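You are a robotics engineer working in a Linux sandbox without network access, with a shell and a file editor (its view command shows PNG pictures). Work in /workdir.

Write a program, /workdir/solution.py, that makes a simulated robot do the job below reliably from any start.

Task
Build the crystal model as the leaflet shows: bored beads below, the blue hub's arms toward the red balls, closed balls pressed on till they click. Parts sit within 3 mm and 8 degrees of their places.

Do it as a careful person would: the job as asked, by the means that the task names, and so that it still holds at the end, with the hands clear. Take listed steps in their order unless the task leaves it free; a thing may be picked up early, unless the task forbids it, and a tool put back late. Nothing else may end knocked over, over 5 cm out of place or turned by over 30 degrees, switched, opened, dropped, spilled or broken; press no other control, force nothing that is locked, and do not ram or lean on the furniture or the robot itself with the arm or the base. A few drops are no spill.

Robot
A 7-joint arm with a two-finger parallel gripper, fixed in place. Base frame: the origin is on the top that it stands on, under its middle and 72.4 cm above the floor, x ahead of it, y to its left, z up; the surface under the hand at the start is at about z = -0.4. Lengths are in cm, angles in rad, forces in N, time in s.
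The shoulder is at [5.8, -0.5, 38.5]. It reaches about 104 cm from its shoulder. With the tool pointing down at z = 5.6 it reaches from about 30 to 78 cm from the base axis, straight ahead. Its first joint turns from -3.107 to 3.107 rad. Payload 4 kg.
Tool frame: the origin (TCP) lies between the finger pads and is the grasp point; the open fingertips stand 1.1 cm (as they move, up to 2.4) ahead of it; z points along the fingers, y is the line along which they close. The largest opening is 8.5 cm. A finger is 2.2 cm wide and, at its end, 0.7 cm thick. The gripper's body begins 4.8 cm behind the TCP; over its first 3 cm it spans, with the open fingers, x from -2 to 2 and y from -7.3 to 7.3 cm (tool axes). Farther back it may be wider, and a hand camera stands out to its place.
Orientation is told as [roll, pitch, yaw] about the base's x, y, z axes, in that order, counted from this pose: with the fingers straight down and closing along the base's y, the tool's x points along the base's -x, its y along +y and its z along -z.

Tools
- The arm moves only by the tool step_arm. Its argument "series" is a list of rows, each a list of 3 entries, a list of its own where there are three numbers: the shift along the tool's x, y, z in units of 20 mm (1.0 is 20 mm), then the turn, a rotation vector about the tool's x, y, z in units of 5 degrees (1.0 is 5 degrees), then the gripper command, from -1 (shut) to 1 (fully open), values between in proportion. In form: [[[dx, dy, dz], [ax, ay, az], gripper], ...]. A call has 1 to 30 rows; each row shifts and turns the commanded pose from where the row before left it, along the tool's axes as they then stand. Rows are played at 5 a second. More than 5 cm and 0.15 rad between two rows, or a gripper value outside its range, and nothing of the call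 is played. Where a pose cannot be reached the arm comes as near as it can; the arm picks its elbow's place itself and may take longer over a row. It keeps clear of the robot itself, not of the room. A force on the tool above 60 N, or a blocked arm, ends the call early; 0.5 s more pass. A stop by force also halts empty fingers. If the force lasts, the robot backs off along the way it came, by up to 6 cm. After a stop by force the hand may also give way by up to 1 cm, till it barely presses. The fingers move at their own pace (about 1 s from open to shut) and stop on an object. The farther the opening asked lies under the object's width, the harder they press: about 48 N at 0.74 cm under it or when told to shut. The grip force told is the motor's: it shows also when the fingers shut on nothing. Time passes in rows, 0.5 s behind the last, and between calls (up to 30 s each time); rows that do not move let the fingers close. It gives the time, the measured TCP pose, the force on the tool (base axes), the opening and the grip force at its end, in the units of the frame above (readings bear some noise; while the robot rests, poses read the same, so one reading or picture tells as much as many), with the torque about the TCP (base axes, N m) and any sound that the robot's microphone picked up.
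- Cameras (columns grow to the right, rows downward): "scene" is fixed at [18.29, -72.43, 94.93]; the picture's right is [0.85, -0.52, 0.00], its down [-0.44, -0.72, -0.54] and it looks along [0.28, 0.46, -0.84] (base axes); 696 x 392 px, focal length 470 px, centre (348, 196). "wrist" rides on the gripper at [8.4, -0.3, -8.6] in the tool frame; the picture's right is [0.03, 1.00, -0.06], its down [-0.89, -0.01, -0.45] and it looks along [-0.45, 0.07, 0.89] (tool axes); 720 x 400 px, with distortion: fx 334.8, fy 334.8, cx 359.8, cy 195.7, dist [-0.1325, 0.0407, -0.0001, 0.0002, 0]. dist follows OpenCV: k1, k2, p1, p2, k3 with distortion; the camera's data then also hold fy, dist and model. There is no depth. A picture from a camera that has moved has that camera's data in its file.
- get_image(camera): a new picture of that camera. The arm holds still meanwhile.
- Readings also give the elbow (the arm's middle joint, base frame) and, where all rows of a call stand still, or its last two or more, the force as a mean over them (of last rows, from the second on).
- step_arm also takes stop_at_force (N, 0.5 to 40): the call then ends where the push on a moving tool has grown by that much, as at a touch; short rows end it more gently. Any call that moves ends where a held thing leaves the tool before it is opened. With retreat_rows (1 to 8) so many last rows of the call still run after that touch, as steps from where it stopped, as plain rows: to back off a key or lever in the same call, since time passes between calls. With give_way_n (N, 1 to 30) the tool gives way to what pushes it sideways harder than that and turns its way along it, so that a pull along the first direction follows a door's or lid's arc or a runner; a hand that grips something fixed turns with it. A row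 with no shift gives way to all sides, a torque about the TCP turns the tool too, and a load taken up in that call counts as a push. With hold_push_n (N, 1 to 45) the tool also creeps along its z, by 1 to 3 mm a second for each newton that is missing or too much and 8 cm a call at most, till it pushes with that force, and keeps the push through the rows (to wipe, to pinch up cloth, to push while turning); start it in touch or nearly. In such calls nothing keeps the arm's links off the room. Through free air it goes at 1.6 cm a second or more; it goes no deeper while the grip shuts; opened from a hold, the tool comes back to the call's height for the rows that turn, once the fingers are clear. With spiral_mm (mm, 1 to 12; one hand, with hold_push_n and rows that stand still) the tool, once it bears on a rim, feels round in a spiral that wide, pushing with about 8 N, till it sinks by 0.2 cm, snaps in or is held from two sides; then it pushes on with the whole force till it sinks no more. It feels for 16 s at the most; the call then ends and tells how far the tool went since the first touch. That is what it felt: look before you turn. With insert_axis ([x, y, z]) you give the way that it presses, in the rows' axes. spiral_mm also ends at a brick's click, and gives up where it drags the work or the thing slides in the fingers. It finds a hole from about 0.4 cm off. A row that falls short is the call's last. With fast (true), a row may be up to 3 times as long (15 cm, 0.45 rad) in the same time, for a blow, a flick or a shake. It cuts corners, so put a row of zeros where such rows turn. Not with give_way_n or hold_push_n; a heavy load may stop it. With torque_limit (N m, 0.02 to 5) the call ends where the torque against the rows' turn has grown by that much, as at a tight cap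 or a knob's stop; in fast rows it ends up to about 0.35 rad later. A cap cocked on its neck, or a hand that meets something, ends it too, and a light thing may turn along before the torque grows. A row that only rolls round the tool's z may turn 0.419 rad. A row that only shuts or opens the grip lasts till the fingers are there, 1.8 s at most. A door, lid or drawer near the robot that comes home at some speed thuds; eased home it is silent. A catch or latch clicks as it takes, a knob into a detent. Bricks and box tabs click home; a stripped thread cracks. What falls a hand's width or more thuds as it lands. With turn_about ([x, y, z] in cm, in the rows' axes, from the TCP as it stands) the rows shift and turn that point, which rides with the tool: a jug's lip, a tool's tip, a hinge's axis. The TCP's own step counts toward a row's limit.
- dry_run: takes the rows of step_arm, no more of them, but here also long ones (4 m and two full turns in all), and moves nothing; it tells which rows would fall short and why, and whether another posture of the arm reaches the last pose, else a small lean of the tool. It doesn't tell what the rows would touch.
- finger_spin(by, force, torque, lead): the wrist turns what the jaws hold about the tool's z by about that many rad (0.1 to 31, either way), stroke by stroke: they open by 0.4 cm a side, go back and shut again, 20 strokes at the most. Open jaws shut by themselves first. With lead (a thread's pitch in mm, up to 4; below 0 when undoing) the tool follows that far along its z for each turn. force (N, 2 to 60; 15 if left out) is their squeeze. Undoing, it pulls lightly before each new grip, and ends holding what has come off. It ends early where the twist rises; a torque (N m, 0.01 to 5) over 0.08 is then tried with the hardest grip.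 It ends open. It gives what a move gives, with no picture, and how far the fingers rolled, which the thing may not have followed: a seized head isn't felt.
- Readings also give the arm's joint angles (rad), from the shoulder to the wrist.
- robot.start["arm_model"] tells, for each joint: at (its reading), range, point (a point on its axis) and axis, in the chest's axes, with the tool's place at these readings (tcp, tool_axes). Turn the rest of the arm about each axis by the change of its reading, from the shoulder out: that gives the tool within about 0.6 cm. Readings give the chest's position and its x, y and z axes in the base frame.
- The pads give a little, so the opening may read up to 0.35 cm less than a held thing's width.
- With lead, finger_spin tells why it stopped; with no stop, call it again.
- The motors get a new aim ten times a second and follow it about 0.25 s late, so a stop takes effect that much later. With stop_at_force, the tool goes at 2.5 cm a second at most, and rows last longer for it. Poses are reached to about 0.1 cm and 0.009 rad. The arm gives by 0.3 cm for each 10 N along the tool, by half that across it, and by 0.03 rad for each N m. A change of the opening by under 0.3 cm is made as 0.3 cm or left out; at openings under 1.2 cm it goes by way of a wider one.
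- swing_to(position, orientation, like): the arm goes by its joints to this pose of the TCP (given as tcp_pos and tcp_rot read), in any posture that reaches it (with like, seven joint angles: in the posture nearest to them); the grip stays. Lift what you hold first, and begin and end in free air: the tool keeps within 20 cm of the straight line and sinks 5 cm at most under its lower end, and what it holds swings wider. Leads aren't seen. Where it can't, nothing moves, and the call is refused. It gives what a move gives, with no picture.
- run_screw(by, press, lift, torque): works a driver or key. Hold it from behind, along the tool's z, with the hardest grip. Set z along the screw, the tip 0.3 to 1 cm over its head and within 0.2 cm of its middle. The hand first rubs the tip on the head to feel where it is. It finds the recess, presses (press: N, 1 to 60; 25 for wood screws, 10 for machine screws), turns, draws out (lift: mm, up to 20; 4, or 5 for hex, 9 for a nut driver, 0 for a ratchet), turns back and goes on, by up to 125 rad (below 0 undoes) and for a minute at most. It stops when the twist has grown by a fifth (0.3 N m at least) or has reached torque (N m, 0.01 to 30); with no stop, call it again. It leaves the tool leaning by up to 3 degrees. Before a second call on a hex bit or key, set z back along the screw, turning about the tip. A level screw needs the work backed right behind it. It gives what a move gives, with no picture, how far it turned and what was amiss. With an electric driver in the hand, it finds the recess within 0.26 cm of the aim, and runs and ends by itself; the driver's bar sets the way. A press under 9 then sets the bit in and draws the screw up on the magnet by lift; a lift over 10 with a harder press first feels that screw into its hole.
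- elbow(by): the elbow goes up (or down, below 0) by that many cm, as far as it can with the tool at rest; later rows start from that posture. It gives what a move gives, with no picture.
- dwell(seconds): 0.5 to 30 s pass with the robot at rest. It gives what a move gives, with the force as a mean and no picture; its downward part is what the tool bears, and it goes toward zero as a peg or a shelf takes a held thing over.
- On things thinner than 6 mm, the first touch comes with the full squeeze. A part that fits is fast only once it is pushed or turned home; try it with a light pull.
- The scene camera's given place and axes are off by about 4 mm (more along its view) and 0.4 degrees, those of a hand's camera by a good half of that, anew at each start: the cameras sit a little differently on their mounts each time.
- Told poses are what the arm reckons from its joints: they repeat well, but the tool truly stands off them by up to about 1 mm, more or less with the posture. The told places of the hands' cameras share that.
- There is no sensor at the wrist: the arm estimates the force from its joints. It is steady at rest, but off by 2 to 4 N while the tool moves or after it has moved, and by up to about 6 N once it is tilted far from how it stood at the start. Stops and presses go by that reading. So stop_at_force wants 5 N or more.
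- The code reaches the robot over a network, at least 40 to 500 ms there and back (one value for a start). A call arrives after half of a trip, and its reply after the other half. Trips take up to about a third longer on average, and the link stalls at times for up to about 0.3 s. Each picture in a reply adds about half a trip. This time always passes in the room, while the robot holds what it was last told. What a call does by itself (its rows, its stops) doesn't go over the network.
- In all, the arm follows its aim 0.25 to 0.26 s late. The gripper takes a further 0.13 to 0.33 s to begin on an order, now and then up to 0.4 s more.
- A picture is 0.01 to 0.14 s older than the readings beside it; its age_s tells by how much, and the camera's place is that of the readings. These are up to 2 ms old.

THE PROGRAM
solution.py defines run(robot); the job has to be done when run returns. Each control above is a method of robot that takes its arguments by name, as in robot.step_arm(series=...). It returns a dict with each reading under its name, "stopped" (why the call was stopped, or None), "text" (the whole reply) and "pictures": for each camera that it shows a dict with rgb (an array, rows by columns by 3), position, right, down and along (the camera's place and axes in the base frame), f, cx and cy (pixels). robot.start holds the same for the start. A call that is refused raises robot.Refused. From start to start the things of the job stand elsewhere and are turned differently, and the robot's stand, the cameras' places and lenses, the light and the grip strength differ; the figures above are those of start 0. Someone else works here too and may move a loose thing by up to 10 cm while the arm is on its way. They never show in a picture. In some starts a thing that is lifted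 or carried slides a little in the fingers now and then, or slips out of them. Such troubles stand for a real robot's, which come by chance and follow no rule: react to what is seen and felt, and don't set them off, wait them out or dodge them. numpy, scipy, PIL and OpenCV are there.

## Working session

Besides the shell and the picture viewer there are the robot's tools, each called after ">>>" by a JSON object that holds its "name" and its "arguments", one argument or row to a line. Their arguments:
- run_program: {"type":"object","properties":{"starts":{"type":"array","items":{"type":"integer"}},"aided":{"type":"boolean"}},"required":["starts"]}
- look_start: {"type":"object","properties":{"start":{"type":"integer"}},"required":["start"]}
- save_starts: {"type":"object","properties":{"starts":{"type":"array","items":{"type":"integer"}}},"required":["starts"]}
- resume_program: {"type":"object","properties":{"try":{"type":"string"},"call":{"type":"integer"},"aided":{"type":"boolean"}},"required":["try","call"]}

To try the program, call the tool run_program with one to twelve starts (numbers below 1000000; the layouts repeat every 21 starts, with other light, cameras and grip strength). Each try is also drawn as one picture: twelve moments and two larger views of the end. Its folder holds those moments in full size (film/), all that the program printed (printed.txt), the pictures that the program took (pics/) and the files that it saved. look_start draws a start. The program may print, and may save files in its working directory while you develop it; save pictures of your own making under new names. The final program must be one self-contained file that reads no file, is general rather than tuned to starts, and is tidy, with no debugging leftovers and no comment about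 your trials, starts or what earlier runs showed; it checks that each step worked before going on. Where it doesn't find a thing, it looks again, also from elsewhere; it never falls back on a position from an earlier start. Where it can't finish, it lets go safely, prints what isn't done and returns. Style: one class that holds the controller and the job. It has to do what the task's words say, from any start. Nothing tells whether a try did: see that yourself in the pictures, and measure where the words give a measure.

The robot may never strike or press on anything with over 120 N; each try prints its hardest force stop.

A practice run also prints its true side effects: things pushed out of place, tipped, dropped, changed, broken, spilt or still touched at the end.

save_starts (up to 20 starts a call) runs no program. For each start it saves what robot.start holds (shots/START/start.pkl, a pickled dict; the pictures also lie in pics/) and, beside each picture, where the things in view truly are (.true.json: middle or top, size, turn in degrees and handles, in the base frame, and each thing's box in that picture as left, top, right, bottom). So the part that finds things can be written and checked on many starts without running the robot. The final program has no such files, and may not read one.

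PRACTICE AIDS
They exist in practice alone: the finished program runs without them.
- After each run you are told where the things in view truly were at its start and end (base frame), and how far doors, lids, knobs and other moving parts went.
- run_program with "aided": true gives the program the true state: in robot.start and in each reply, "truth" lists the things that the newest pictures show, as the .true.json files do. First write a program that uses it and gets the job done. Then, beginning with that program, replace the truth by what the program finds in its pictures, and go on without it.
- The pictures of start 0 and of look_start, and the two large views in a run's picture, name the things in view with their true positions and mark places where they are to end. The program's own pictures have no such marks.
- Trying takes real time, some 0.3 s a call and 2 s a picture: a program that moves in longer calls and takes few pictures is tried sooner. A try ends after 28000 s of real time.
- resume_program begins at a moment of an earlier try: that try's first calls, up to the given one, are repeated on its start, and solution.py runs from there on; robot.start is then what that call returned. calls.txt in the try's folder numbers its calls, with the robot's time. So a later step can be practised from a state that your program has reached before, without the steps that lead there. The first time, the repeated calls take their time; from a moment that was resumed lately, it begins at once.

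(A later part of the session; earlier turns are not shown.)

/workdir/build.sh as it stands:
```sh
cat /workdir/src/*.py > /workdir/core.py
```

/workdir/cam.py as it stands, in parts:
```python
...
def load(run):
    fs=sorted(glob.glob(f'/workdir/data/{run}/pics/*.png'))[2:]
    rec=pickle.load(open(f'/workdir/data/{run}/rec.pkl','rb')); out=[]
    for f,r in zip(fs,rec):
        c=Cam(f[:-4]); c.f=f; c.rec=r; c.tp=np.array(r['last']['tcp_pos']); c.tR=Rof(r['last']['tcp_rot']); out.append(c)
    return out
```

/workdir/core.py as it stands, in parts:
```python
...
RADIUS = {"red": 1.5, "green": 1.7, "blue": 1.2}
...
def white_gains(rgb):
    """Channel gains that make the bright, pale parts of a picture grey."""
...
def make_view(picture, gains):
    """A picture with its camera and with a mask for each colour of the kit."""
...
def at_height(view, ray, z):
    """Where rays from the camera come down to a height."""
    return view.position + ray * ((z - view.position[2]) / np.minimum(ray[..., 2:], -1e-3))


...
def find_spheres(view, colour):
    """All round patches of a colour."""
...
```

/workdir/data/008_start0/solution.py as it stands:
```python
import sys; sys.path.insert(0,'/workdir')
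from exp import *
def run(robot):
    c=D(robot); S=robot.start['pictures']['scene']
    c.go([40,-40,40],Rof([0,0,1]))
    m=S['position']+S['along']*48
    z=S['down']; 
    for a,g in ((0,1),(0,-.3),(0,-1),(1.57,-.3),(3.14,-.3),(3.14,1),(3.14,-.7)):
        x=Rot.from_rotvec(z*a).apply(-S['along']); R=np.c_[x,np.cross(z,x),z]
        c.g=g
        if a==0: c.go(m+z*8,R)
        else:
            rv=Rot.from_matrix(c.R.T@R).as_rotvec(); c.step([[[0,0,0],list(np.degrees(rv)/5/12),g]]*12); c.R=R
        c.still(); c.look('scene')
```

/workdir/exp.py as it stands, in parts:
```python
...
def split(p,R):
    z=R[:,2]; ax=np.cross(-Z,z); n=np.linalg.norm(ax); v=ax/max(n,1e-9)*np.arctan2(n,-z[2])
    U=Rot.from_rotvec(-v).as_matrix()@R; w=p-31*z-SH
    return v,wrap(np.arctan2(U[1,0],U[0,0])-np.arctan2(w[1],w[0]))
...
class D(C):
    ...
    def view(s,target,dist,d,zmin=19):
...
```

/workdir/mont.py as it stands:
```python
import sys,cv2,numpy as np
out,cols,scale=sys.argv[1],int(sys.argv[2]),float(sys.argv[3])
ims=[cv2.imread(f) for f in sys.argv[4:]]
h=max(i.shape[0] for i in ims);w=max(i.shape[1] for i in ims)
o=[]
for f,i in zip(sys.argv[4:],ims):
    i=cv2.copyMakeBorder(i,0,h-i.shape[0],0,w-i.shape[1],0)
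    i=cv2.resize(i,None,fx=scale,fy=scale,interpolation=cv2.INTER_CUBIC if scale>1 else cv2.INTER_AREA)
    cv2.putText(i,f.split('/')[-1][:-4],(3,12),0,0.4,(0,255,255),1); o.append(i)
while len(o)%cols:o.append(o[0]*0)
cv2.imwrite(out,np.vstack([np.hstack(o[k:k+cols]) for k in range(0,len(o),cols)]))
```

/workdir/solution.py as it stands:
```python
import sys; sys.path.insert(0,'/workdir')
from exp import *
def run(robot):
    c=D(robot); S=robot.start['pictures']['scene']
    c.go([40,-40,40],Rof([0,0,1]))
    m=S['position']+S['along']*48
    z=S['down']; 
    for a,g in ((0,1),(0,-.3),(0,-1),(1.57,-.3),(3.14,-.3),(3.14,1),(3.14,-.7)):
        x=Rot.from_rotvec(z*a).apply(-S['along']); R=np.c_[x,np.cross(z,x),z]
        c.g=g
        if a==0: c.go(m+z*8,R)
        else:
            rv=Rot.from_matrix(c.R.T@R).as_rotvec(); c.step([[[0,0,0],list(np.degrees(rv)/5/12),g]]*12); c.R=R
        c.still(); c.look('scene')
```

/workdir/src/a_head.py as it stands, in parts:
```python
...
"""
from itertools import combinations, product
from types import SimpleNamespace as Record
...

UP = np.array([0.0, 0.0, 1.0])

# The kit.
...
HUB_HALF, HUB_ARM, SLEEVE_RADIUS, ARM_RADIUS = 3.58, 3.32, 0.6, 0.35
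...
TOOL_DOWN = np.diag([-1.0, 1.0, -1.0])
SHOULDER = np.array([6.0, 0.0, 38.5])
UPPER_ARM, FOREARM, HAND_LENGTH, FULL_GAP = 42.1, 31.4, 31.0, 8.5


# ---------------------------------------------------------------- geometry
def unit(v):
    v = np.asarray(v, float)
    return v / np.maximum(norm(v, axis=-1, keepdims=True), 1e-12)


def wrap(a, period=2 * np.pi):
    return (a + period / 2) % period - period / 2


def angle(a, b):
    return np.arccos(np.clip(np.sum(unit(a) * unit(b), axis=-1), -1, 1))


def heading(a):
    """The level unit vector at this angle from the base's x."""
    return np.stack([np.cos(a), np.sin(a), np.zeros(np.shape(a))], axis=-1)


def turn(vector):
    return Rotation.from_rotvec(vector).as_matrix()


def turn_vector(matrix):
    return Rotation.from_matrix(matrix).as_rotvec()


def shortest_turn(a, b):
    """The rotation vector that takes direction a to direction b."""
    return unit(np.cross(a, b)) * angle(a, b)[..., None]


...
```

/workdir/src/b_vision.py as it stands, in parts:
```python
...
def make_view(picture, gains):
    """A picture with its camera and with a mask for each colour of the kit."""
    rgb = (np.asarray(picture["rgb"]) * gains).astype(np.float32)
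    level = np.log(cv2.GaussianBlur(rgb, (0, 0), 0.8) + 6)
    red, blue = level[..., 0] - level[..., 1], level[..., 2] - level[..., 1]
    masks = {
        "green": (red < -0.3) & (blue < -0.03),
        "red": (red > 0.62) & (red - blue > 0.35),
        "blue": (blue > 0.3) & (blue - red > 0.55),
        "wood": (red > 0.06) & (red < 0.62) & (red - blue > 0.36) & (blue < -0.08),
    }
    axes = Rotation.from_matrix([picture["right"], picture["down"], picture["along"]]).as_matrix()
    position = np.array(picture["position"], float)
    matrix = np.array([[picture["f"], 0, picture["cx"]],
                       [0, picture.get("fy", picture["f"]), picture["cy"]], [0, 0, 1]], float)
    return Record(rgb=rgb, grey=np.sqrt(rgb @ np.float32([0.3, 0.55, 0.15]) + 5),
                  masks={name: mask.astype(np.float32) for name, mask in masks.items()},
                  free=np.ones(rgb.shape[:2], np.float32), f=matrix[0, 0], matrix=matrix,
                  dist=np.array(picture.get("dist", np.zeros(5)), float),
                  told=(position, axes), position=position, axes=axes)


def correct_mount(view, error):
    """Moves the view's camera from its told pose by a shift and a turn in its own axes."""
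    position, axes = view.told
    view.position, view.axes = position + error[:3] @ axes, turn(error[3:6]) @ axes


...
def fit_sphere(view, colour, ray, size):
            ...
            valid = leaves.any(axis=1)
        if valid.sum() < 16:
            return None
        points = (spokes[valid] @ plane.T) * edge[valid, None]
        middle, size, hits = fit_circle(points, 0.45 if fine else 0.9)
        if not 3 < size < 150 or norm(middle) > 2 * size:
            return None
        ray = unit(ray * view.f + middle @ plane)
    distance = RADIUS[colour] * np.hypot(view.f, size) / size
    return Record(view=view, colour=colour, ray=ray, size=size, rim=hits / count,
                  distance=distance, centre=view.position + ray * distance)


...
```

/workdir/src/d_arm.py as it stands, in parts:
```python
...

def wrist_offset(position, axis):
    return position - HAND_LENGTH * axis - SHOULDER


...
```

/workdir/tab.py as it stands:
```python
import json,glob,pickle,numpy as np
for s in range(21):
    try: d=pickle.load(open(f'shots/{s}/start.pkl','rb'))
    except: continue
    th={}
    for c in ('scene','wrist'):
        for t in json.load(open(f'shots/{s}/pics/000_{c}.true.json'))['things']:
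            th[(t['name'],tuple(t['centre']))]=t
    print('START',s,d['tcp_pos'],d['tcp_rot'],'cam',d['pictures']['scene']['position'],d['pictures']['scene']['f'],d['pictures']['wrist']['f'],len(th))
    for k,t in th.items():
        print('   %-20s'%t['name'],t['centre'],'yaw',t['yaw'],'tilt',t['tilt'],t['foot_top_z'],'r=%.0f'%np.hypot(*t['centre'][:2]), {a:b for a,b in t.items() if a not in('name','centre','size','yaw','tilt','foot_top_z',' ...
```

View /workdir/v/m.png

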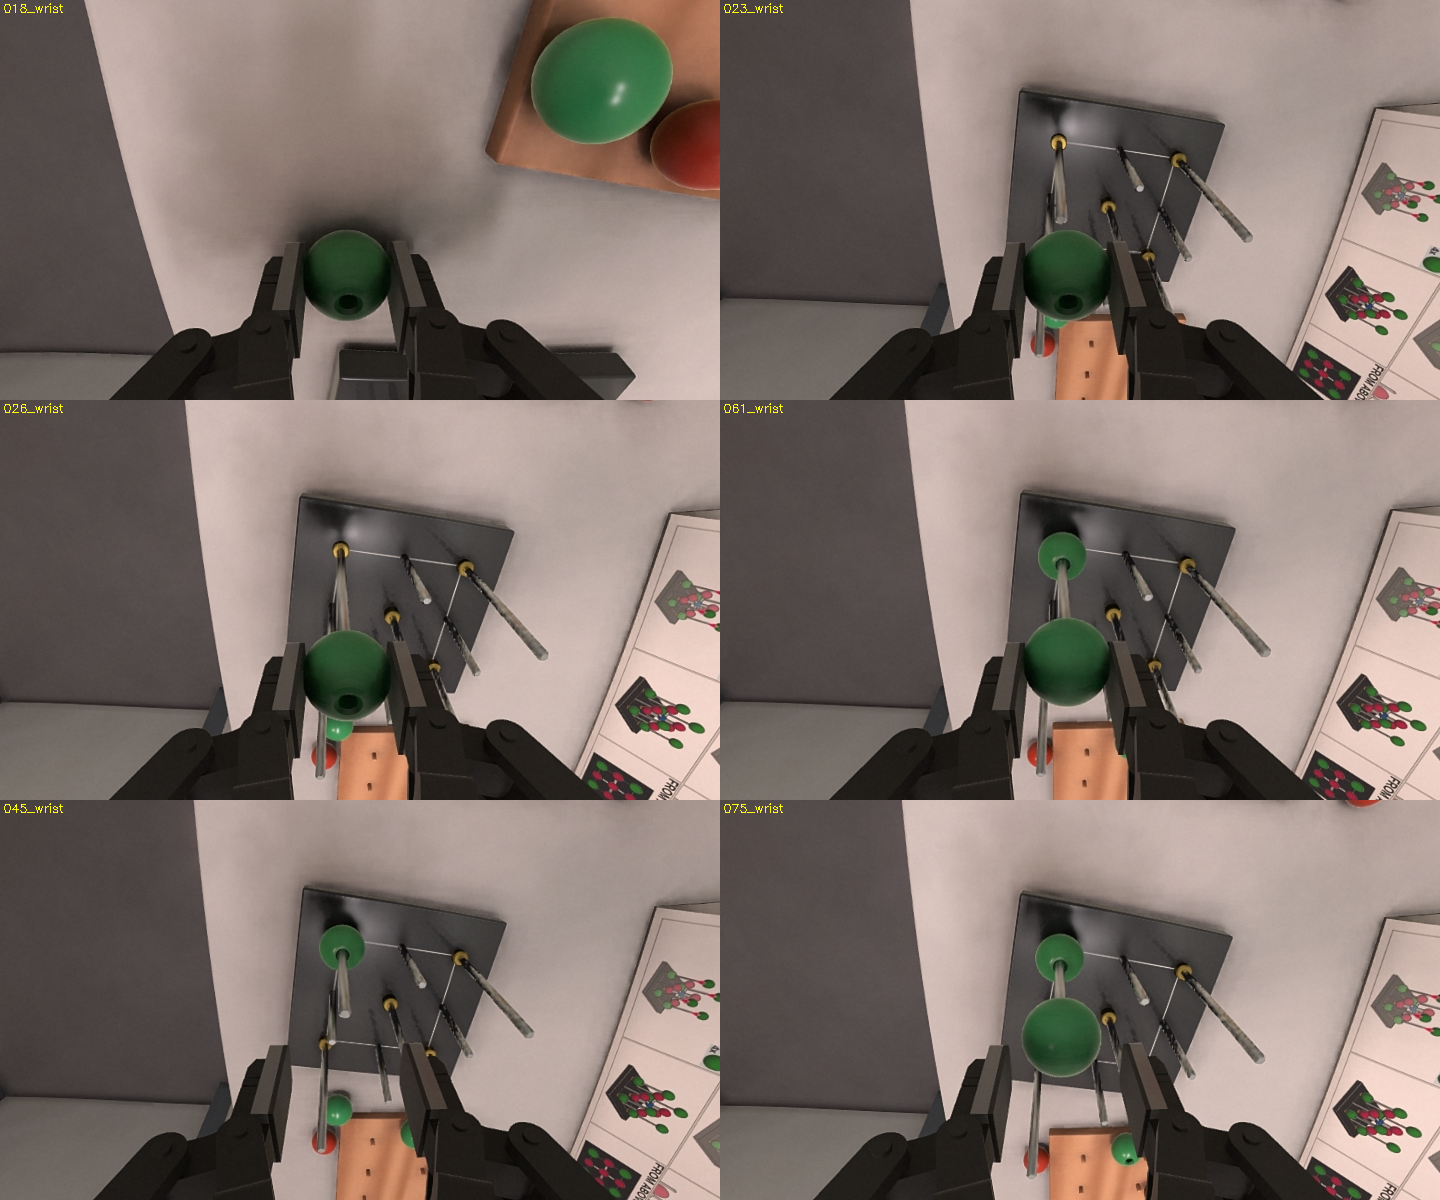

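```bash
cd /workdir && cat data/007_start0/solution.py; cut -c1-200 data/007_start3/log.txt | head -70; python tab.py | grep START | cut -c1-200
```

```text
import sys; sys.path.insert(0,'/workdir')
from exp import *
def run(robot):
    c=D(robot); tr=c.truth
    B=np.array([t for t in tr if 'base' in t['name']][0]['centre'])-7.2*Z
    parts=[t for t in tr if t['name'].split()[0] in('red','green','blue')]
    P=np.array([t['centre'] for t in parts]); u=np.linalg.svd(P[:,:2]-P[:,:2].mean(0))[2][0]; u=np.r_[u*np.sign(u@B[:2]),0]; n=np.cross(Z,u)
    for t,d in ((-36,u*.5),(-24,-n*.4),(-8,u*.3+n*.3),(8,-n*.5),(24,-n*.4-u*.3),(36,-u*.1)):
        c.view(B+t*u,40,Z+d)
    c.look('scene')
    for d in (n,u,-n): c.view(B+6*Z,26,Z+.35*d)
    for t in parts:
        p=np.array(t['centre'])
        if t['tilt']>10 or 'hub' in t['name']:
            far=np.linalg.norm(p-B)>24
            for d in (Z,Z+.7*u,Z-.7*n+-.5*u):
                c.go(c.p*[1,1,0]+Z*max(c.p[2],19),c.R) if not far else None
                if c.p[2]>15 and far: c.view(p,30,d)
                c.view(p,21 if far else 29,d,9 if far else 18)
            c.go(c.p*[1,1,0]+Z*21,c.R)
    if abs(B[0]-48.7)<.1 and abs(B[1]+30.7)<.1:
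        c.go([40,-40,35],Rof([0,0,1])); c.go([30,-52,52],Rof([0,0,1]))
        for y,g in ((1.02,1),(1.8,-.3),(2.59,-.3),(4.16,-.3)):
            c.g=g; c.go([30,-52,52],Rof([0,0,y])); c.still(); c.look('scene')
go[30.49 -0.64 28.56] 1.3s 2.7 [30.44, -0.68, 28.54] [-0.258, -0.002, -1.049] F [0.4, -0.3, 0.7] gap 8.52 0.1  
   q [0.169, 0.197, 0.08, 2.117, 0.106, 1.065, 1.941] spin 1.99 [14.31, 0.91, 79.71]
img [28.03  7.56 36.59]
go[32.62  7.14 28.9 ] 1.9s 7.2 [32.6, 7.21, 28.9] [0.0, -0.002, 3.141] F [0.5, 0.0, -0.4] gap 8.52 0.0  
   q [0.438, 0.087, 0.194, 2.197, -0.023, 0.86, -0.232] spin -0.26 [9.61, 1.1, 80.41]
img [40.93  7.37 37.2 ]
go[22.37 23.52 28.9 ] 3.8s 11.8 [22.27, 23.59, 28.91] [0.0, 0.0, -1.044] F [2.2, -0.3, -0.4] gap 8.52 0.0  
   q [0.796, 0.12, -0.182, 2.161, 0.028, 0.864, 1.101] spin 1.13 [9.81, 3.1, 80.3]
img [18.01 30.66 37.22]
go[30.86 39.09 28.9 ] 2.0s 16.4 [30.74, 39.23, 28.88] [0.002, -0.002, 3.138] F [0.9, -1.3, 0.0] gap 8.52 0.1  
   q [1.159, 0.48, 0.229, 1.632, -0.122, 1.045, -0.897] spin -1.00 [14.42, 17.71, 75.71]
img [39.07 39.35 37.17]
go[30.34 50.94 28.9 ] 1.3s 19.3 [30.21, 51.04, 28.96] [-0.003, 0.002, 2.356] F [1.6, -0.3, -0.6] gap 8.52 0.1  
   q [1.333, 0.71, 0.398, 1.241, -0.267, 1.239, -1.723] spin -1.91 [13.01, 26.71, 70.23]
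img [36.15 45.27 37.25]
go[22.24 64.31 29.31] 1.0s 21.5 [22.13, 64.33, 29.29] [-0.136, 0.23, 2.597] F [0.8, 0.8, -1.2] gap 8.52 0.0  
   q [1.593, 0.944, 0.435, 0.796, -0.089, 1.388, -1.854] spin -1.97 [5.79, 34.2, 62.89]
img [26.92 60.26 39.17]
img [68.92 83.69 87.81]
go[25.93 27.18 21.74] 3.3s 28.8 [25.87, 27.25, 21.73] [0.002, -0.002, -0.264] F [0.8, 1.5, -0.8] gap 8.52 0.2  
   q [0.532, 0.419, -0.527, 2.124, 0.335, 0.675, 1.592] spin 1.94 [20.79, 8.0, 77.09]
img [17.77 29.27 30.05]
go[24.98 28.78 21.74] 1.5s 32.4 [24.92, 28.85, 21.71] [-0.002, -0.002, -1.576] F [1.8, -0.6, -0.6] gap 8.52 0.1  
   q [0.84, 0.386, -0.188, 2.107, 0.113, 0.66, 0.461] spin 0.58 [16.91, 11.3, 77.5]
img [24.81 37.17 30.03]
go[26.68 30.12 21.74] 1.6s 36.1 [26.61, 30.25, 21.71] [0.0, -0.002, 3.14] F [0.9, -0.8, -0.4] gap 8.52 0.0  
   q [1.161, 0.414, 0.251, 2.056, -0.159, 0.691, -0.806] spin -0.97 [13.31, 15.4, 77.02]
img [34.88 30.4  30.  ]
go[37.13 53.46 22.93] 1.3s 39.1 [37.01, 53.6, 22.96] [-0.065, 0.253, -2.886] F [0.5, -0.7, -0.9] gap 8.52 0.2  
   q [1.255, 0.749, 0.246, 1.388, -0.031, 0.801, -0.81] spin -0.85 [15.49, 27.19, 69.2]
img [42.86 54.71 33.11]
go[36.41 53.23 13.97] 0.8s 41.3 [36.34, 53.36, 14.03] [-0.066, 0.255, -2.888] F [1.5, -1.7, 0.5] gap 8.52 0.1  
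   q [1.26, 0.869, 0.23, 1.48, -0.045, 0.588, -0.831] spin -0.86 [16.4, 30.5, 65.52]
img [42.24 54.42 24.1 ]
go[37.41 55.7  14.19] 1.2s 44.4 [37.32, 55.71, 14.21] [0.23, -0.127, -2.112] F [1.0, -0.9, -0.7] gap 8.52 0.0  
   q [1.18, 1.171, 0.065, 0.747, 0.157, 1.381, -0.147] spin -0.11 [21.3, 35.58, 54.81]
img [40.33 64.72 21.16]
go[42.03 50.04 14.02] 1.5s 48.0 [41.89, 50.2, 14.13] [-0.464, -0.247, -3.082] F [1.1, 0.0, 1.1] gap 8.52 0.1  
   q [0.59, 0.97, -0.204, 1.381, -0.508, 0.768, -0.333] spin -0.70 [35.11, 18.79, 62.4]
img [52.09 47.11 19.33]
go[42.03 50.04 21.  ] 0.7s 49.9 [41.88, 50.09, 21.06] [-0.463, -0.248, -3.082] F [2.1, -0.6, 0.3] gap 8.52 0.0  
   q [0.602, 0.857, -0.182, 1.351, -0.485, 0.894, -0.417] spin -0.70 [32.4, 17.48, 66.1]
go[16.22 65.88 20.73] 1.2s 52.4 [16.2, 66.0, 20.82] [-0.064, 0.258, -2.363] F [2.4, -0.5, 0.1] gap 8.52 0.1  
   q [1.524, 0.859, 0.112, 1.223, 0.035, 0.82, -0.693] spin -0.68 [8.09, 31.81, 65.91]
img [20.64 69.82 30.87]
go[15.71 65.32 11.77] 0.8s 54.6 [15.71, 65.44, 11.82] [-0.07, 0.258, -2.365] F [1.2, -1.0, 0.1] gap 8.52 0.1  
   q [1.531, 0.972, 0.112, 1.311, 0.033, 0.62, -0.717] spin -0.69 [7.91, 34.79, 62.11]
img [20.21 69.22 21.95]
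go[17.49 66.88 12.44] 1.0s 57.0 [17.44, 66.97, 12.44] [-0.001, 0.004, -1.832] F [1.1, -0.9, -0.3] gap 8.52 0.1  
   q [1.365, 1.169, -0.103, 0.785, 0.099, 1.187, -0.133] spin -0.09 [14.4, 37.8, 55.0]
img [19.46 74.96 20.79]
go[21.32 68.41 12.35] 2.0s 61.5 [21.33, 68.48, 12.29] [0.072, -0.255, 2.346] F [2.2, 0.0, 0.9] gap 8.52 0.0  
   q [1.278, 1.192, 0.133, 0.768, -0.419, 1.169, -1.855] spin -2.02 [17.8, 37.32, 54.0]
img [28.93 61.8  18.23]
go[21.32 68.41 21.  ] 1.0s 63.8 [21.25, 68.45, 21.08] [0.07, -0.255, 2.349] F [1.3, -0.1, -0.8] gap 8.52 0.1  
   q [1.279, 1.096, 0.143, 0.693, -0.398, 1.33, -1.908] spin -2.02 [17.3, 35.71, 57.59]
START 0 [42.29, -25.59, 32.8] [-0.002, 0.0, 0.0] cam [ 18.29 -72.43  94.93] 469.8 334.8 16
START 1 [42.77, -28.92, 33.69] [0.0, 0.0, 0.0] cam [ 86.55 -78.6   90.47] 471.9 281.9 16
START 2 [31.47, -47.84, 25.36] [0.0, 0.0, 0.0] cam [ 86.08 -99.11 116.32] 538.5 336.8 16
START 3 [46.51, 28.14, 35.31] [0.0, 0.0, 0.001] cam [68.92 83.69 87.81] 438.2 297.0 16
START 4 [54.0, 6.34, 32.04] [0.0, -0.002, 0.0] cam [115.95 -17.37  90.55] 371.2 282.3 16
START 5 [43.64, -32.44, 29.86] [0.0, 0.0, 0.0] cam [ 93.93 -74.77  88.14] 425.0 365.8 16
START 6 [25.74, -44.98, 25.05] [0.0, 0.0, 0.0] cam [113.24 -51.46  76.64] 437.2 315.4 16
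START 7 [39.36, -31.5, 25.37] [0.0, 0.0, 0.002] cam [91.23 16.13 99.19] 386.7 292.9 16
START 8 [53.29, 13.19, 32.88] [0.0, 0.0, 0.0] cam [ 36.77 -84.63  76.84] 511.9 331.9 16
START 9 [54.22, -3.7, 26.38] [0.0, 0.0, 0.0] cam [-27.05 -71.87  70.1 ] 494.2 324.1 16
START 10 [20.58, -46.6, 25.34] [0.0, 0.0, 0.002] cam [ 86.61 -75.06  89.97] 413.0 298.1 16
START 11 [26.81, -33.66, 28.49] [0.0, 0.0, 0.0] cam [106.44 -51.12  82.72] 440.9 283.6 16
START 12 [52.71, -7.03, 32.13] [0.0, 0.0, 0.0] cam [121.8   -9.76  66.17] 538.5 291.4 16
START 13 [34.13, 30.83, 31.32] [0.0, 0.002, -0.003] cam [  1.97 -47.74  86.08] 361.9 291.2 16
START 14 [55.61, -26.08, 29.16] [0.0, 0.0, 0.0] cam [127.13   5.42  81.39] 447.7 282.8 16
START 15 [54.13, 5.2, 27.25] [0.0, -0.002, -0.002] cam [  3.51 -74.81  68.24] 442.6 324.7 16
START 16 [30.11, -45.22, 24.89] [0.0, 0.0, 0.0] cam [ 92.9  -75.66  78.78] 508.6 315.1 15
START 18 [41.77, -34.75, 34.37] [0.0, 0.0, 0.002] cam [102.85  24.55  83.92] 383.5 379.1 16
START 19 [47.39, -30.86, 31.06] [-0.002, -0.002, 0.002] cam [104.82 -23.65  92.1 ] 453.5 282.0 16
START 20 [34.97, -27.18, 33.82] [0.0, 0.0, 0.002] cam [113.07 -73.72  67.02] 538.5 287.3 16
```

```bash
cd /workdir && python mont.py v/m.png 3 0.8 $(for s in 1 3 7 12 14 18 4 16 9; do echo shots/$s/pics/000_scene.png; done)
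```

```text
(no output)
```

View /workdir/v/m.png

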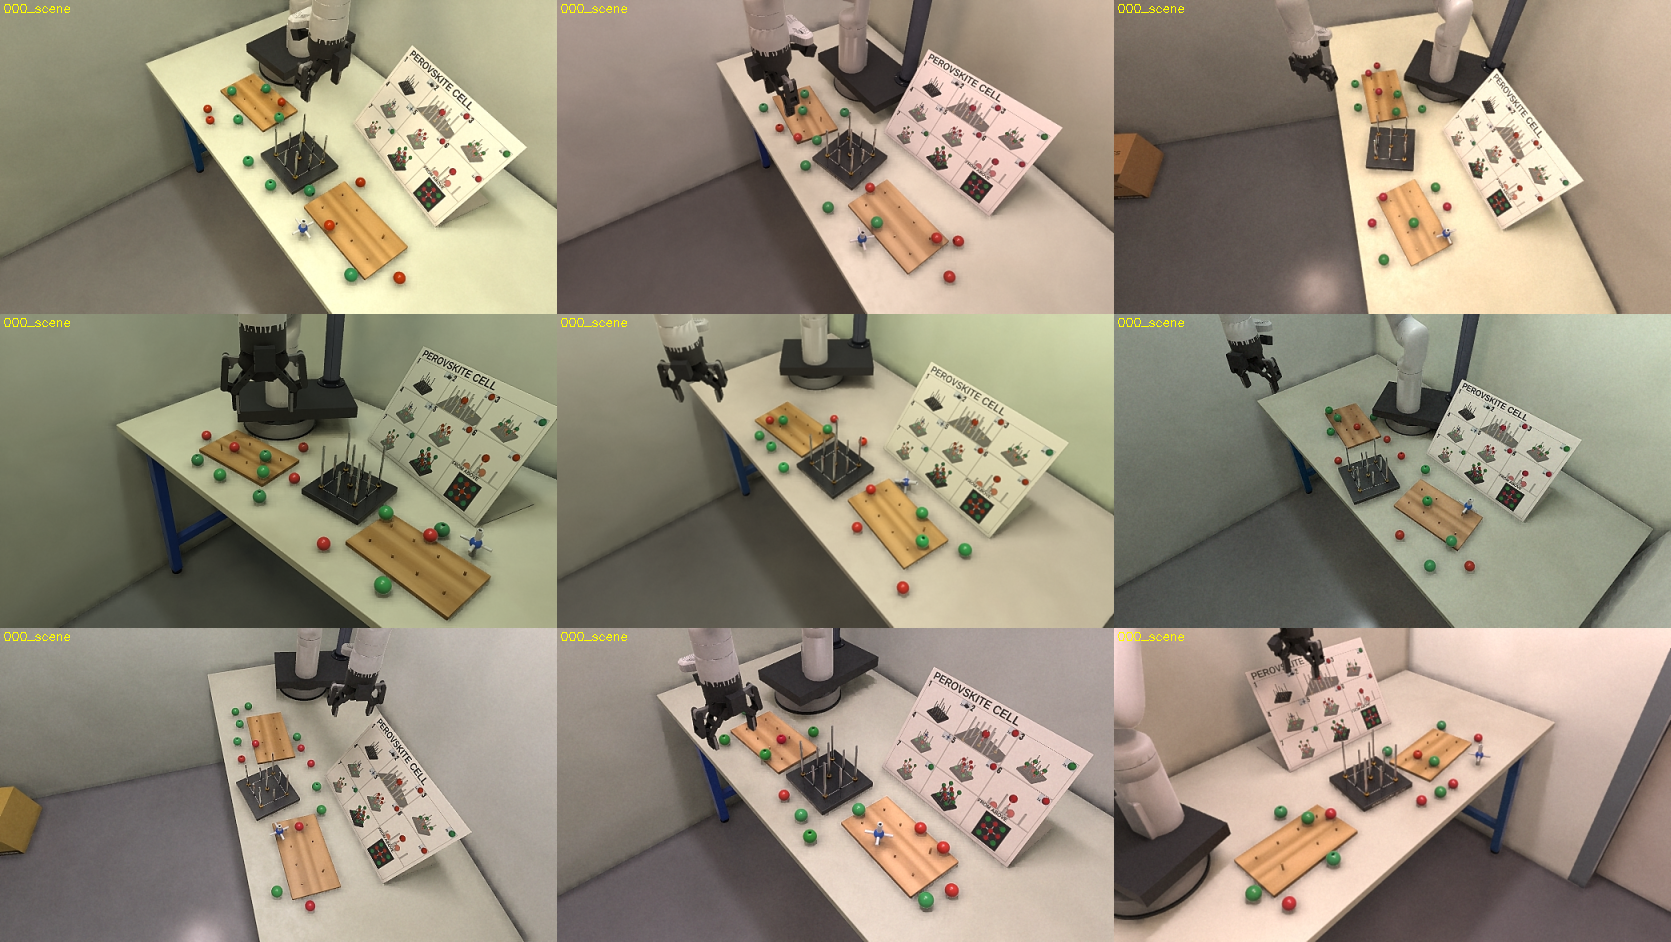

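```bash
cd /workdir && cat > ts.py <<'E'
import core as K, numpy as np, pickle, json, os, time
from numpy.linalg import norm
np.set_printoptions(precision=2,suppress=True,linewidth=200)
for s in sorted(int(x) for x in os.listdir('shots')):
    try: d=pickle.load(open(f'shots/{s}/start.pkl','rb'))
    except: continue
    th=[t for t in json.load(open(f'shots/{s}/pics/000_scene.true.json'))['things'] if t['name'].split()[0] in K.RADIUS]
    p=d['pictures']['scene']; t0=time.time(); v=K.make_view(p,K.white_gains(p['rgb']))
    good=[];bad=[]
    for col in K.RADIUS:
        for f in K.find_spheres(v,col):
            c=K.at_height(v,f.ray,2.0); ds=f.size-v.f*K.RADIUS[col]/norm(c-v.position)
            e=min(norm(np.cross(t['centre']-v.position,f.ray)) for t in th)
            (good if e<1.8 else bad).append((ds,f.rim,f.size))
    good=np.array(good)
    print(s,len(th),len(good),'ds',good[:,0].min().round(1),np.median(good[:,0]).round(1),good[:,0].max().round(1),'rim',good[:,1].min().round(2),'bad',len(bad),[np.round(b,1) for b in bad if abs(b[0])<1.2],'%.1f'%(time.time()-t0))
E
python ts.py
```

```text
0 15 14 ds -0.4 -0.1 0.2 rim 0.59 bad 2 [] 0.1
1 15 15 ds -0.3 -0.2 0.1 rim 0.31 bad 3 [array([0.7, 0.4, 5.4]), array([0.5, 0.6, 5.5])] 0.1
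2 13 11 ds -0.3 -0.2 -0.1 rim 0.61 bad 3 [array([0.7, 0.5, 5.2]), array([-0. ,  0.5,  4.2])] 0.1
3 15 14 ds -0.2 -0.1 0.0 rim 0.48 bad 3 [array([-0.5,  0.5,  4.3]), array([0.2, 0.4, 4.8])] 0.1
4 15 14 ds -0.2 -0.1 -0.0 rim 0.62 bad 0 [] 0.1
5 15 14 ds -0.3 -0.2 -0.1 rim 0.5 bad 4 [array([-0. ,  0.3,  4.5]), array([0.3, 0.5, 4.9]), array([0.5, 0.4, 4.9])] 0.1
6 15 14 ds -1.4 -0.3 -0.2 rim 0.47 bad 4 [array([0. , 0.3, 4.8]), array([0.6, 0.4, 5.4]), array([0.3, 0.6, 5.5])] 0.1
7 15 13 ds -0.1 -0.1 0.0 rim 0.68 bad 0 [] 0.0
8 15 14 ds -1.2 -0.2 -0.1 rim 0.56 bad 2 [array([0.4, 0.5, 6.5])] 0.1
9 15 14 ds -0.6 -0.2 -0.1 rim 0.66 bad 2 [array([-0.9,  0.4,  5.4])] 0.1
10 15 14 ds -0.2 -0.1 0.0 rim 0.71 bad 0 [] 0.1
11 15 15 ds -0.2 -0.1 0.2 rim 0.43 bad 2 [] 0.1
12 15 15 ds -1.8 -0.2 -0.0 rim 0.39 bad 7 [array([0.8, 0.4, 6.3]), array([-0.2,  0.4,  7.1])] 0.1
13 15 14 ds -0.2 -0.1 0.1 rim 0.54 bad 0 [] 0.1
14 15 13 ds -0.3 -0.1 0.0 rim 0.64 bad 3 [array([0.2, 0.4, 4.6])] 0.1
15 15 14 ds -0.2 -0.1 0.1 rim 0.54 bad 1 [array([0.4, 0.3, 5.3])] 0.1
16 13 13 ds -0.8 -0.3 -0.1 rim 0.47 bad 7 [array([-1.1,  0.8,  4.8])] 0.1
18 15 14 ds -0.2 -0.1 -0.0 rim 0.57 bad 2 [array([-0.2,  0.4,  4. ])] 0.1
19 14 14 ds -0.2 -0.1 1.8 rim 0.37 bad 1 [] 0.1
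20 15 15 ds -0.5 -0.2 0.1 rim 0.49 bad 4 [] 0.1
21 15 14 ds -0.1 -0.1 0.1 rim 0.48 bad 0 [] 0.1
22 15 15 ds -0.3 -0.2 0.2 rim 0.4 bad 4 [array([-1.2,  0.9,  4.4]), array([0.7, 0.3, 6.5])] 0.1
23 15 13 ds -0.5 -0.3 -0.1 rim 0.58 bad 1 [array([-0.5,  0.4,  6.1])] 0.1
24 15 14 ds -0.2 -0.1 0.1 rim 0.57 bad 0 [] 0.1
25 15 14 ds -0.2 -0.1 0.4 rim 0.49 bad 3 [array([1. , 0.4, 5.1]), array([0.3, 0.6, 4.6]), array([0. , 0.5, 4. ])] 0.1
26 15 15 ds -1.1 -0.2 0.0 rim 0.41 bad 1 [array([-0.3,  0.4,  4.2])] 0.1
27 15 12 ds -0.3 -0.2 0.0 rim 0.53 bad 3 [array([0.4, 0.4, 4.9]), array([1.2, 0.6, 5.7])] 0.1
28 15 14 ds -0.6 -0.3 -0.1 rim 0.57 bad 2 [array([0.3, 0.4, 5.6]), array([0.4, 0.4, 5.7])] 0.1
29 15 13 ds -0.3 -0.2 -0.1 rim 0.48 bad 0 [] 0.1
30 15 14 ds -1.5 -0.2 0.0 rim 0.49 bad 3 [array([1.1, 0.4, 5.2])] 0.1
31 15 13 ds -0.3 -0.2 -0.0 rim 0.7 bad 2 [array([0.6, 0.3, 5.5]), array([-0. ,  0.4,  5.5])] 0.1
32 15 15 ds -1.1 -0.2 0.3 rim 0.48 bad 3 [array([0.3, 0.5, 6.1])] 0.1
33 15 15 ds -0.4 -0.2 0.0 rim 0.47 bad 3 [] 0.1
34 15 15 ds -0.3 -0.2 0.4 rim 0.39 bad 9 [] 0.1
35 15 14 ds -1.0 -0.1 0.0 rim 0.6 bad 3 [array([0. , 0.5, 4.6]), array([0.6, 0.5, 5.1])] 0.1
36 15 13 ds -0.3 -0.2 -0.1 rim 0.62 bad 2 [array([0.4, 0.3, 4.9]), array([-0.7,  0.5,  5.2])] 0.1
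37 14 13 ds -1.2 -0.2 0.2 rim 0.54 bad 1 [] 0.1
38 15 13 ds -1.4 -0.1 -0.0 rim 0.58 bad 0 [] 0.1
39 15 14 ds -0.4 -0.1 0.0 rim 0.64 bad 3 [array([1.1, 0.5, 6. ]), array([-0.6,  0.5,  6. ])] 0.1
```

```bash
cd /workdir && python - <<'E'
import re
p='src/d_arm.py'; s=open(p).read()
a=s.index('def wrist_offset'); 
s=s[:a]+'''def part_spheres(colour, centre, frame):
    """A part as rows of x, y, z and radius."""
    rows = [(0, 0, 0, RADIUS[colour])]
    if colour == "blue":
        rows += [(*(r * heading(k * np.pi / 2)), ARM_RADIUS) for k in range(4) for r in (1.5, 2, 2.5, 3)]
        rows += [(0, 0, way * z, SLEEVE_RADIUS) for way in (-1, 1) for z in (1.6, 2.3, 3)]
    rows = np.array(rows, float)
    return np.c_[centre + rows[:, :3] @ frame.T, rows[:, 3]]


def carried(spheres, positions, frames):
    """Spheres of the tool frame at each of several tool poses."""
    centres = positions[..., None, :] + spheres[:, :3] @ np.swapaxes(frames, -1, -2)
    return np.concatenate([centres, np.broadcast_to(spheres[:, 3:], centres[..., :1].shape)], axis=-1)


def wrist_and_elbow(position, frame):
    """The wrist and the raised elbow, counted from the shoulder."""
    wrist = position - HAND_LENGTH * frame[..., 2] - SHOULDER
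    span = norm(wrist, axis=-1)
    rise = np.arcsin(wrist[..., 2] / span) + np.arccos(np.clip(
        (UPPER_ARM ** 2 + span ** 2 - FOREARM ** 2) / (2 * UPPER_ARM * span), -1, 1))
    return wrist, UPPER_ARM * (np.cos(rise)[..., None] * unit(wrist * LEVEL) + np.sin(rise)[..., None] * UP)


def spin_of(position, frame):
    """The tool's turn about its z, counted from 'camera away from the robot'."""
    x = (turn(shortest_turn(frame[..., 2], -UP)) @ frame)[..., 0]
    return wrap(bearing(x) - bearing(wrist_and_elbow(position, frame)[0]))


def reachable(position, frame, slack=0.0):
    """Whether the arm takes these tool poses, elbow up, with its joints well inside their ranges."""
    wrist, elbow = wrist_and_elbow(position, frame)
    side, hinge = unit(np.cross(UP, wrist)), unit(np.cross(wrist - elbow, frame[..., 2]))
    bend, roll = angle(wrist - elbow, frame[..., 2]), angle(side, hinge)
    spin = np.abs(spin_of(position, frame))
    last = angle(np.where((roll < np.pi / 2)[..., None], -hinge, hinge), frame[..., 1])
    plain_wrist = (bend > 0.3) & (roll < 1.2 + slack) & (last < 2.75 + slack)
    straight_wrist = (np.abs(np.sum(side * frame[..., 2], axis=-1)) < 0.2 + slack) & (spin < 1.7 + slack)
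    return ((norm(wrist[..., :2], axis=-1) > 26 - 5 * slack) & (norm(wrist, axis=-1) < 72 + 5 * slack)
            & (bend < 1.85 + slack) & (spin < 2.75 + slack) & (plain_wrist | straight_wrist))


def straight_path(start, end, stride):
    """Positions and frames from just after one tool pose to another, along a line."""
    twist = turn_vector(end[1] @ start[1].T)
    count = int(max(norm(end[0] - start[0]) / stride, norm(twist) / ROW_TURN)) + 1
    shares = np.arange(1, count + 1)[:, None] / count
    return start[0] + shares * (end[0] - start[0]), turn(shares * twist) @ start[1]


def sweeping_path(start, end, stride):
    """Like straight_path, but round the robot and without winding up the last joint."""
    def coordinates(position, frame):
        wrist = wrist_and_elbow(position, frame)[0]
        lean = turn(-bearing(wrist) * UP) @ shortest_turn(-UP, frame[:, 2])
        return np.r_[bearing(wrist), norm(wrist[:2]), position[2], spin_of(position, frame), lean]

    def poses(shares):
        c = first + shares[:, None] * (last - first)
        frames = turn(c[:, :1] * UP) @ turn(c[:, 4:]) @ turn((c[:, 3:4] + np.pi) * UP) @ TOOL_DOWN
        positions = SHOULDER + c[:, 1:2] * heading(c[:, 0]) + HAND_LENGTH * frames[..., 2]
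        return positions * LEVEL + c[:, 2:3] * UP, frames

    first, last, fine = coordinates(*start), coordinates(*end), np.linspace(0, 1, 60)
    positions, frames = poses(fine)
    twists = norm(turn_vector(frames[1:] @ np.swapaxes(frames[:-1], 1, 2)), axis=1)
    steps = np.maximum(norm(np.diff(positions, axis=0), axis=1), twists * ROW_SHIFT / ROW_TURN) / stride
    effort = np.r_[0, np.cumsum(steps + 1e-9)]
    return poses(np.interp(np.linspace(0, effort[-1], int(effort[-1]) + 2)[1:], effort, fine))


def approach(position, frame):
    """The way out from a grasp on the table: the pose itself, a little higher, and well back."""
    return [(position, frame), (position + UP, frame), (position + UP - 5 * frame[..., 2], frame)]


def tool_frames(yaws, pitches, twists):
    """Tool frames for all these angles (in degrees) about the vertical, the closing line and the tool's z."""
    angles = np.array(list(product(yaws, pitches, twists)), float)
    angles = angles[(angles[:, 1] != 0) | (angles[:, 2] == 0)]
    return Rotation.from_euler("ZYZ", angles, degrees=True).as_matrix() @ TOOL_DOWN


VIEW_FRAMES = tool_frames(range(0, 360, 20), range(0, 61, 12), range(0, 360, 20))
LEVEL_GRASPS = tool_frames(range(0, 360, 9), range(-24, 25, 8), [0])
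ALL_GRASPS = tool_frames(range(0, 360, 9), range(-64, 65, 8), range(-30, 31, 15))


def box_distance(points, middle, frame, half):
    outside = np.abs((points - middle) @ frame) - half
    return norm(np.maximum(outside, 0), axis=-1) + np.minimum(outside.max(axis=-1), 0)


def gaps_to(blocks, spheres, limit=4.0):
    """How far each sphere is from the nearest block, up to the limit. Blocks are boxes with rounded edges."""
    x, y, z, radii = rows = np.ascontiguousarray(spheres.reshape(-1, 4).T)
    gaps = np.full(len(x), limit)
    for middle, frame, half, rounding in blocks:
        extent = np.abs(frame) @ half + rounding + limit
        near = np.flatnonzero((z - radii < middle[2] + extent[2]) & (np.abs(x - middle[0]) - radii < extent[0])
                              & (np.abs(y - middle[1]) - radii < extent[1]))
        if len(near):
            distance = box_distance(rows[:3, near].T, middle, frame, half) - rounding - radii[near]
            gaps[near] = np.minimum(gaps[near], distance)
    return gaps.reshape(spheres.shape[:-1])


def upright_block(foot, height, half=(0, 0), rounding=0.0, yaw=0.0):
    return np.asarray(foot) + height / 2 * UP, turn(yaw * UP), np.r_[half, height / 2], rounding


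def ball_blocks(spheres):
    return [(row[:3], np.eye(3), np.zeros(3), row[3]) for row in spheres]


ROBOT_STAND = [
    upright_block((1.5, 4.5, 6.5), 4.2, half=(10.5, 17.5), rounding=1.0),
    upright_block((6, 0, 10), 30, rounding=6.5),
    upright_block((-6, 16.5, 10), 90, rounding=4.0),
] + [upright_block((0, 0, -2), 9, half=(11.3, 3), yaw=k * np.pi / 6) for k in range(6)]


def roomiest(costs, gaps_of, least):
    """Yields the candidates that have the least gap, cheapest first; crowding counts as cost."""
    order = np.argsort(costs)[:np.isfinite(costs).sum()]
    for first in range(0, len(order), 160):
        batch = order[first:first + 160]
        gaps = gaps_of(batch)
        crowding = 0.02 * np.exp(-2 * np.maximum(gaps, 0)).sum(axis=1)
        for k in np.argsort(costs[batch] + crowding):
            if gaps[k].min() > least:
                yield batch[k]
'''
open(p,'w').write(s)
p='src/a_head.py'; s=open(p).read()
s=s.replace('''UP = np.array([0.0, 0.0, 1.0])
''','''UP, LEVEL = np.array([0.0, 0.0, 1.0]), np.array([1.0, 1.0, 0.0])
''')
s=s.replace('''def turn(vector):''','''def bearing(v):
    return np.arctan2(v[..., 1], v[..., 0])


def turn(vector):''')
s=s.replace('''42.1, 31.4, 31.0, 8.5
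''','''42.1, 31.4, 31.0, 8.5
ROW_SHIFT, ROW_TURN = 4.0, 0.135
''')
s=s.replace("from itertools import combinations, product","from itertools import combinations, islice, product")
open(p,'w').write(s)
p='src/b_vision.py'; s=open(p).read()
s=s.replace("told=(position, axes), position=position, axes=axes)","told=(position, axes), position=position, axes=axes, swell=-0.2)")
s=s.replace('''by a shift and a turn in its own axes."""
    position, axes = view.told
    view.position, view.axes = position + error[:3] @ axes, turn(error[3:6]) @ axes''','''by an error as calibrate gives it."""
    position, axes = view.told
    view.position, view.axes, view.swell = position + error[:3] @ axes, turn(error[3:6]) @ axes, error[6]''')
s=s.replace("distance = RADIUS[colour] * np.hypot(view.f, size) / size","distance = RADIUS[colour] * np.hypot(view.f, size) / (size - view.swell)")
open(p,'w').write(s)
E
grep -n "dry\|would" -r data/005_start0/printed.txt data/005_start0/solution.py runs/*/printed.txt 2>/dev/null | cut -c1-600 | head -12; sh build.sh; python tv.py
```

```text
runs/004_start0/printed.txt:2:{'stopped': None, 'text': 'would fall short: row 1 (row 1: joint 4 at its end (1 is at the shoulder); short by 32.0 cm and 0.0 rad; no clear posture reaches the last pose from here)', 'would fall short': 'row 1 (row 1: joint 4 at its end (1 is at the shoulder); short by 32.0 cm and 0.0 rad; no clear posture reaches the last pose from here)', 'truth': [{'name': 'crystal model base', 'centre': [48.7, -30.7, 6.8], 'size': [17.0, 17.0, 14.4], 'yaw': 172.0, 'tilt': 0, 'foot_top_z': [-0.4, 14.0]}, {'name': 'green bead', 'centre': [20.6, -17.0, 2.3], 'size': [3.4, 3.4, 3
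0 [-0.026 -0.003  0.146  0.001 -0.     0.001 -0.274] 0.4s
  [-0.075  0.015  0.152  0.    -0.001  0.001 -0.276]
  hub [ 0.016  0.034 -0.186] [(0.57, 1.25), (0.59, 1.25), (0.59, 1.24), (0.47, 1.25), (0.54, 1.25), (0.38, 1.26)]
  n 15 mean [-0.015 -0.006 -0.068] sd [0.033 0.025 0.077] ray res [0.034 0.091] size [-0.465 -0.264 -0.073] false 0 []
1 [ 0.14   0.321  0.172  0.002 -0.002  0.001 -0.126] 0.4s
  [ 0.139  0.306  0.149  0.002 -0.002  0.001 -0.161]
  hub [ 0.028 -0.029  0.002] [(0.64, 1.23), (0.6, 1.24), (0.51, 1.23), (0.52, 1.24), (0.52, 1.24), (0.48, 1.24)]
  n 15 mean [ 0.    -0.041 -0.018] sd [0.037 0.032 0.058] ray res [0.021 0.045] size [-0.39  -0.146 -0.035] false 2 []
2 [ 0.232 -0.227 -0.17   0.002  0.002  0.    -0.254] 0.4s
  [ 0.2   -0.258 -0.12   0.002  0.002 -0.001 -0.296]
  hub [-0.052 -0.093  0.014] [(0.71, 1.23), (0.62, 1.24), (0.53, 1.24), (0.58, 1.24), (0.49, 1.25), (0.49, 1.26)]
  n 15 mean [ 0.021 -0.07   0.013] sd [0.036 0.029 0.039] ray res [0.035 0.08 ] size [-0.674 -0.276 -0.102] false 8 []
3 [ 0.22  -0.071  0.295  0.004  0.002 -0.002 -0.167] 0.3s
  [ 0.166 -0.041  0.331  0.002  0.001 -0.003 -0.212]
  hub [-0.045  0.092 -0.055] [(0.64, 1.23), (0.56, 1.25), (0.54, 1.24), (0.53, 1.24), (0.54, 1.24), (0.49, 1.26)]
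  n 15 mean [-0.053  0.11  -0.011] sd [0.055 0.039 0.059] ray res [0.028 0.065] size [-0.448 -0.177 -0.03 ] false 5 []
8 [ 0.157 -0.196  0.511  0.003 -0.002  0.003 -0.212] 0.4s
  [ 0.131 -0.164  0.355  0.003 -0.003  0.003 -0.266]
  hub [-0.046  0.016 -0.112] [(0.69, 1.23), (0.58, 1.24), (0.56, 1.23), (0.63, 1.24), (0.53, 1.25), (0.61, 1.25)]
  n 15 mean [-0.02   0.01  -0.179] sd [0.045 0.029 0.081] ray res [0.039 0.074] size [-0.758 -0.239 -0.105] false 4 []
14 [ 0.173  0.194 -0.017  0.001  0.001  0.001 -0.168] 0.4s
  [ 0.16   0.185  0.01   0.001  0.     0.001 -0.164]
  hub [0.049 0.038 0.073] [(0.52, 1.23), (0.4, 1.25), (0.58, 1.23), (0.38, 1.25), (0.53, 1.16), (0.46, 1.27)]
  n 15 mean [ 0.046  0.031 -0.083] sd [0.024 0.045 0.074] ray res [0.029 0.053] size [-0.285 -0.147  0.025] false 8 []
```

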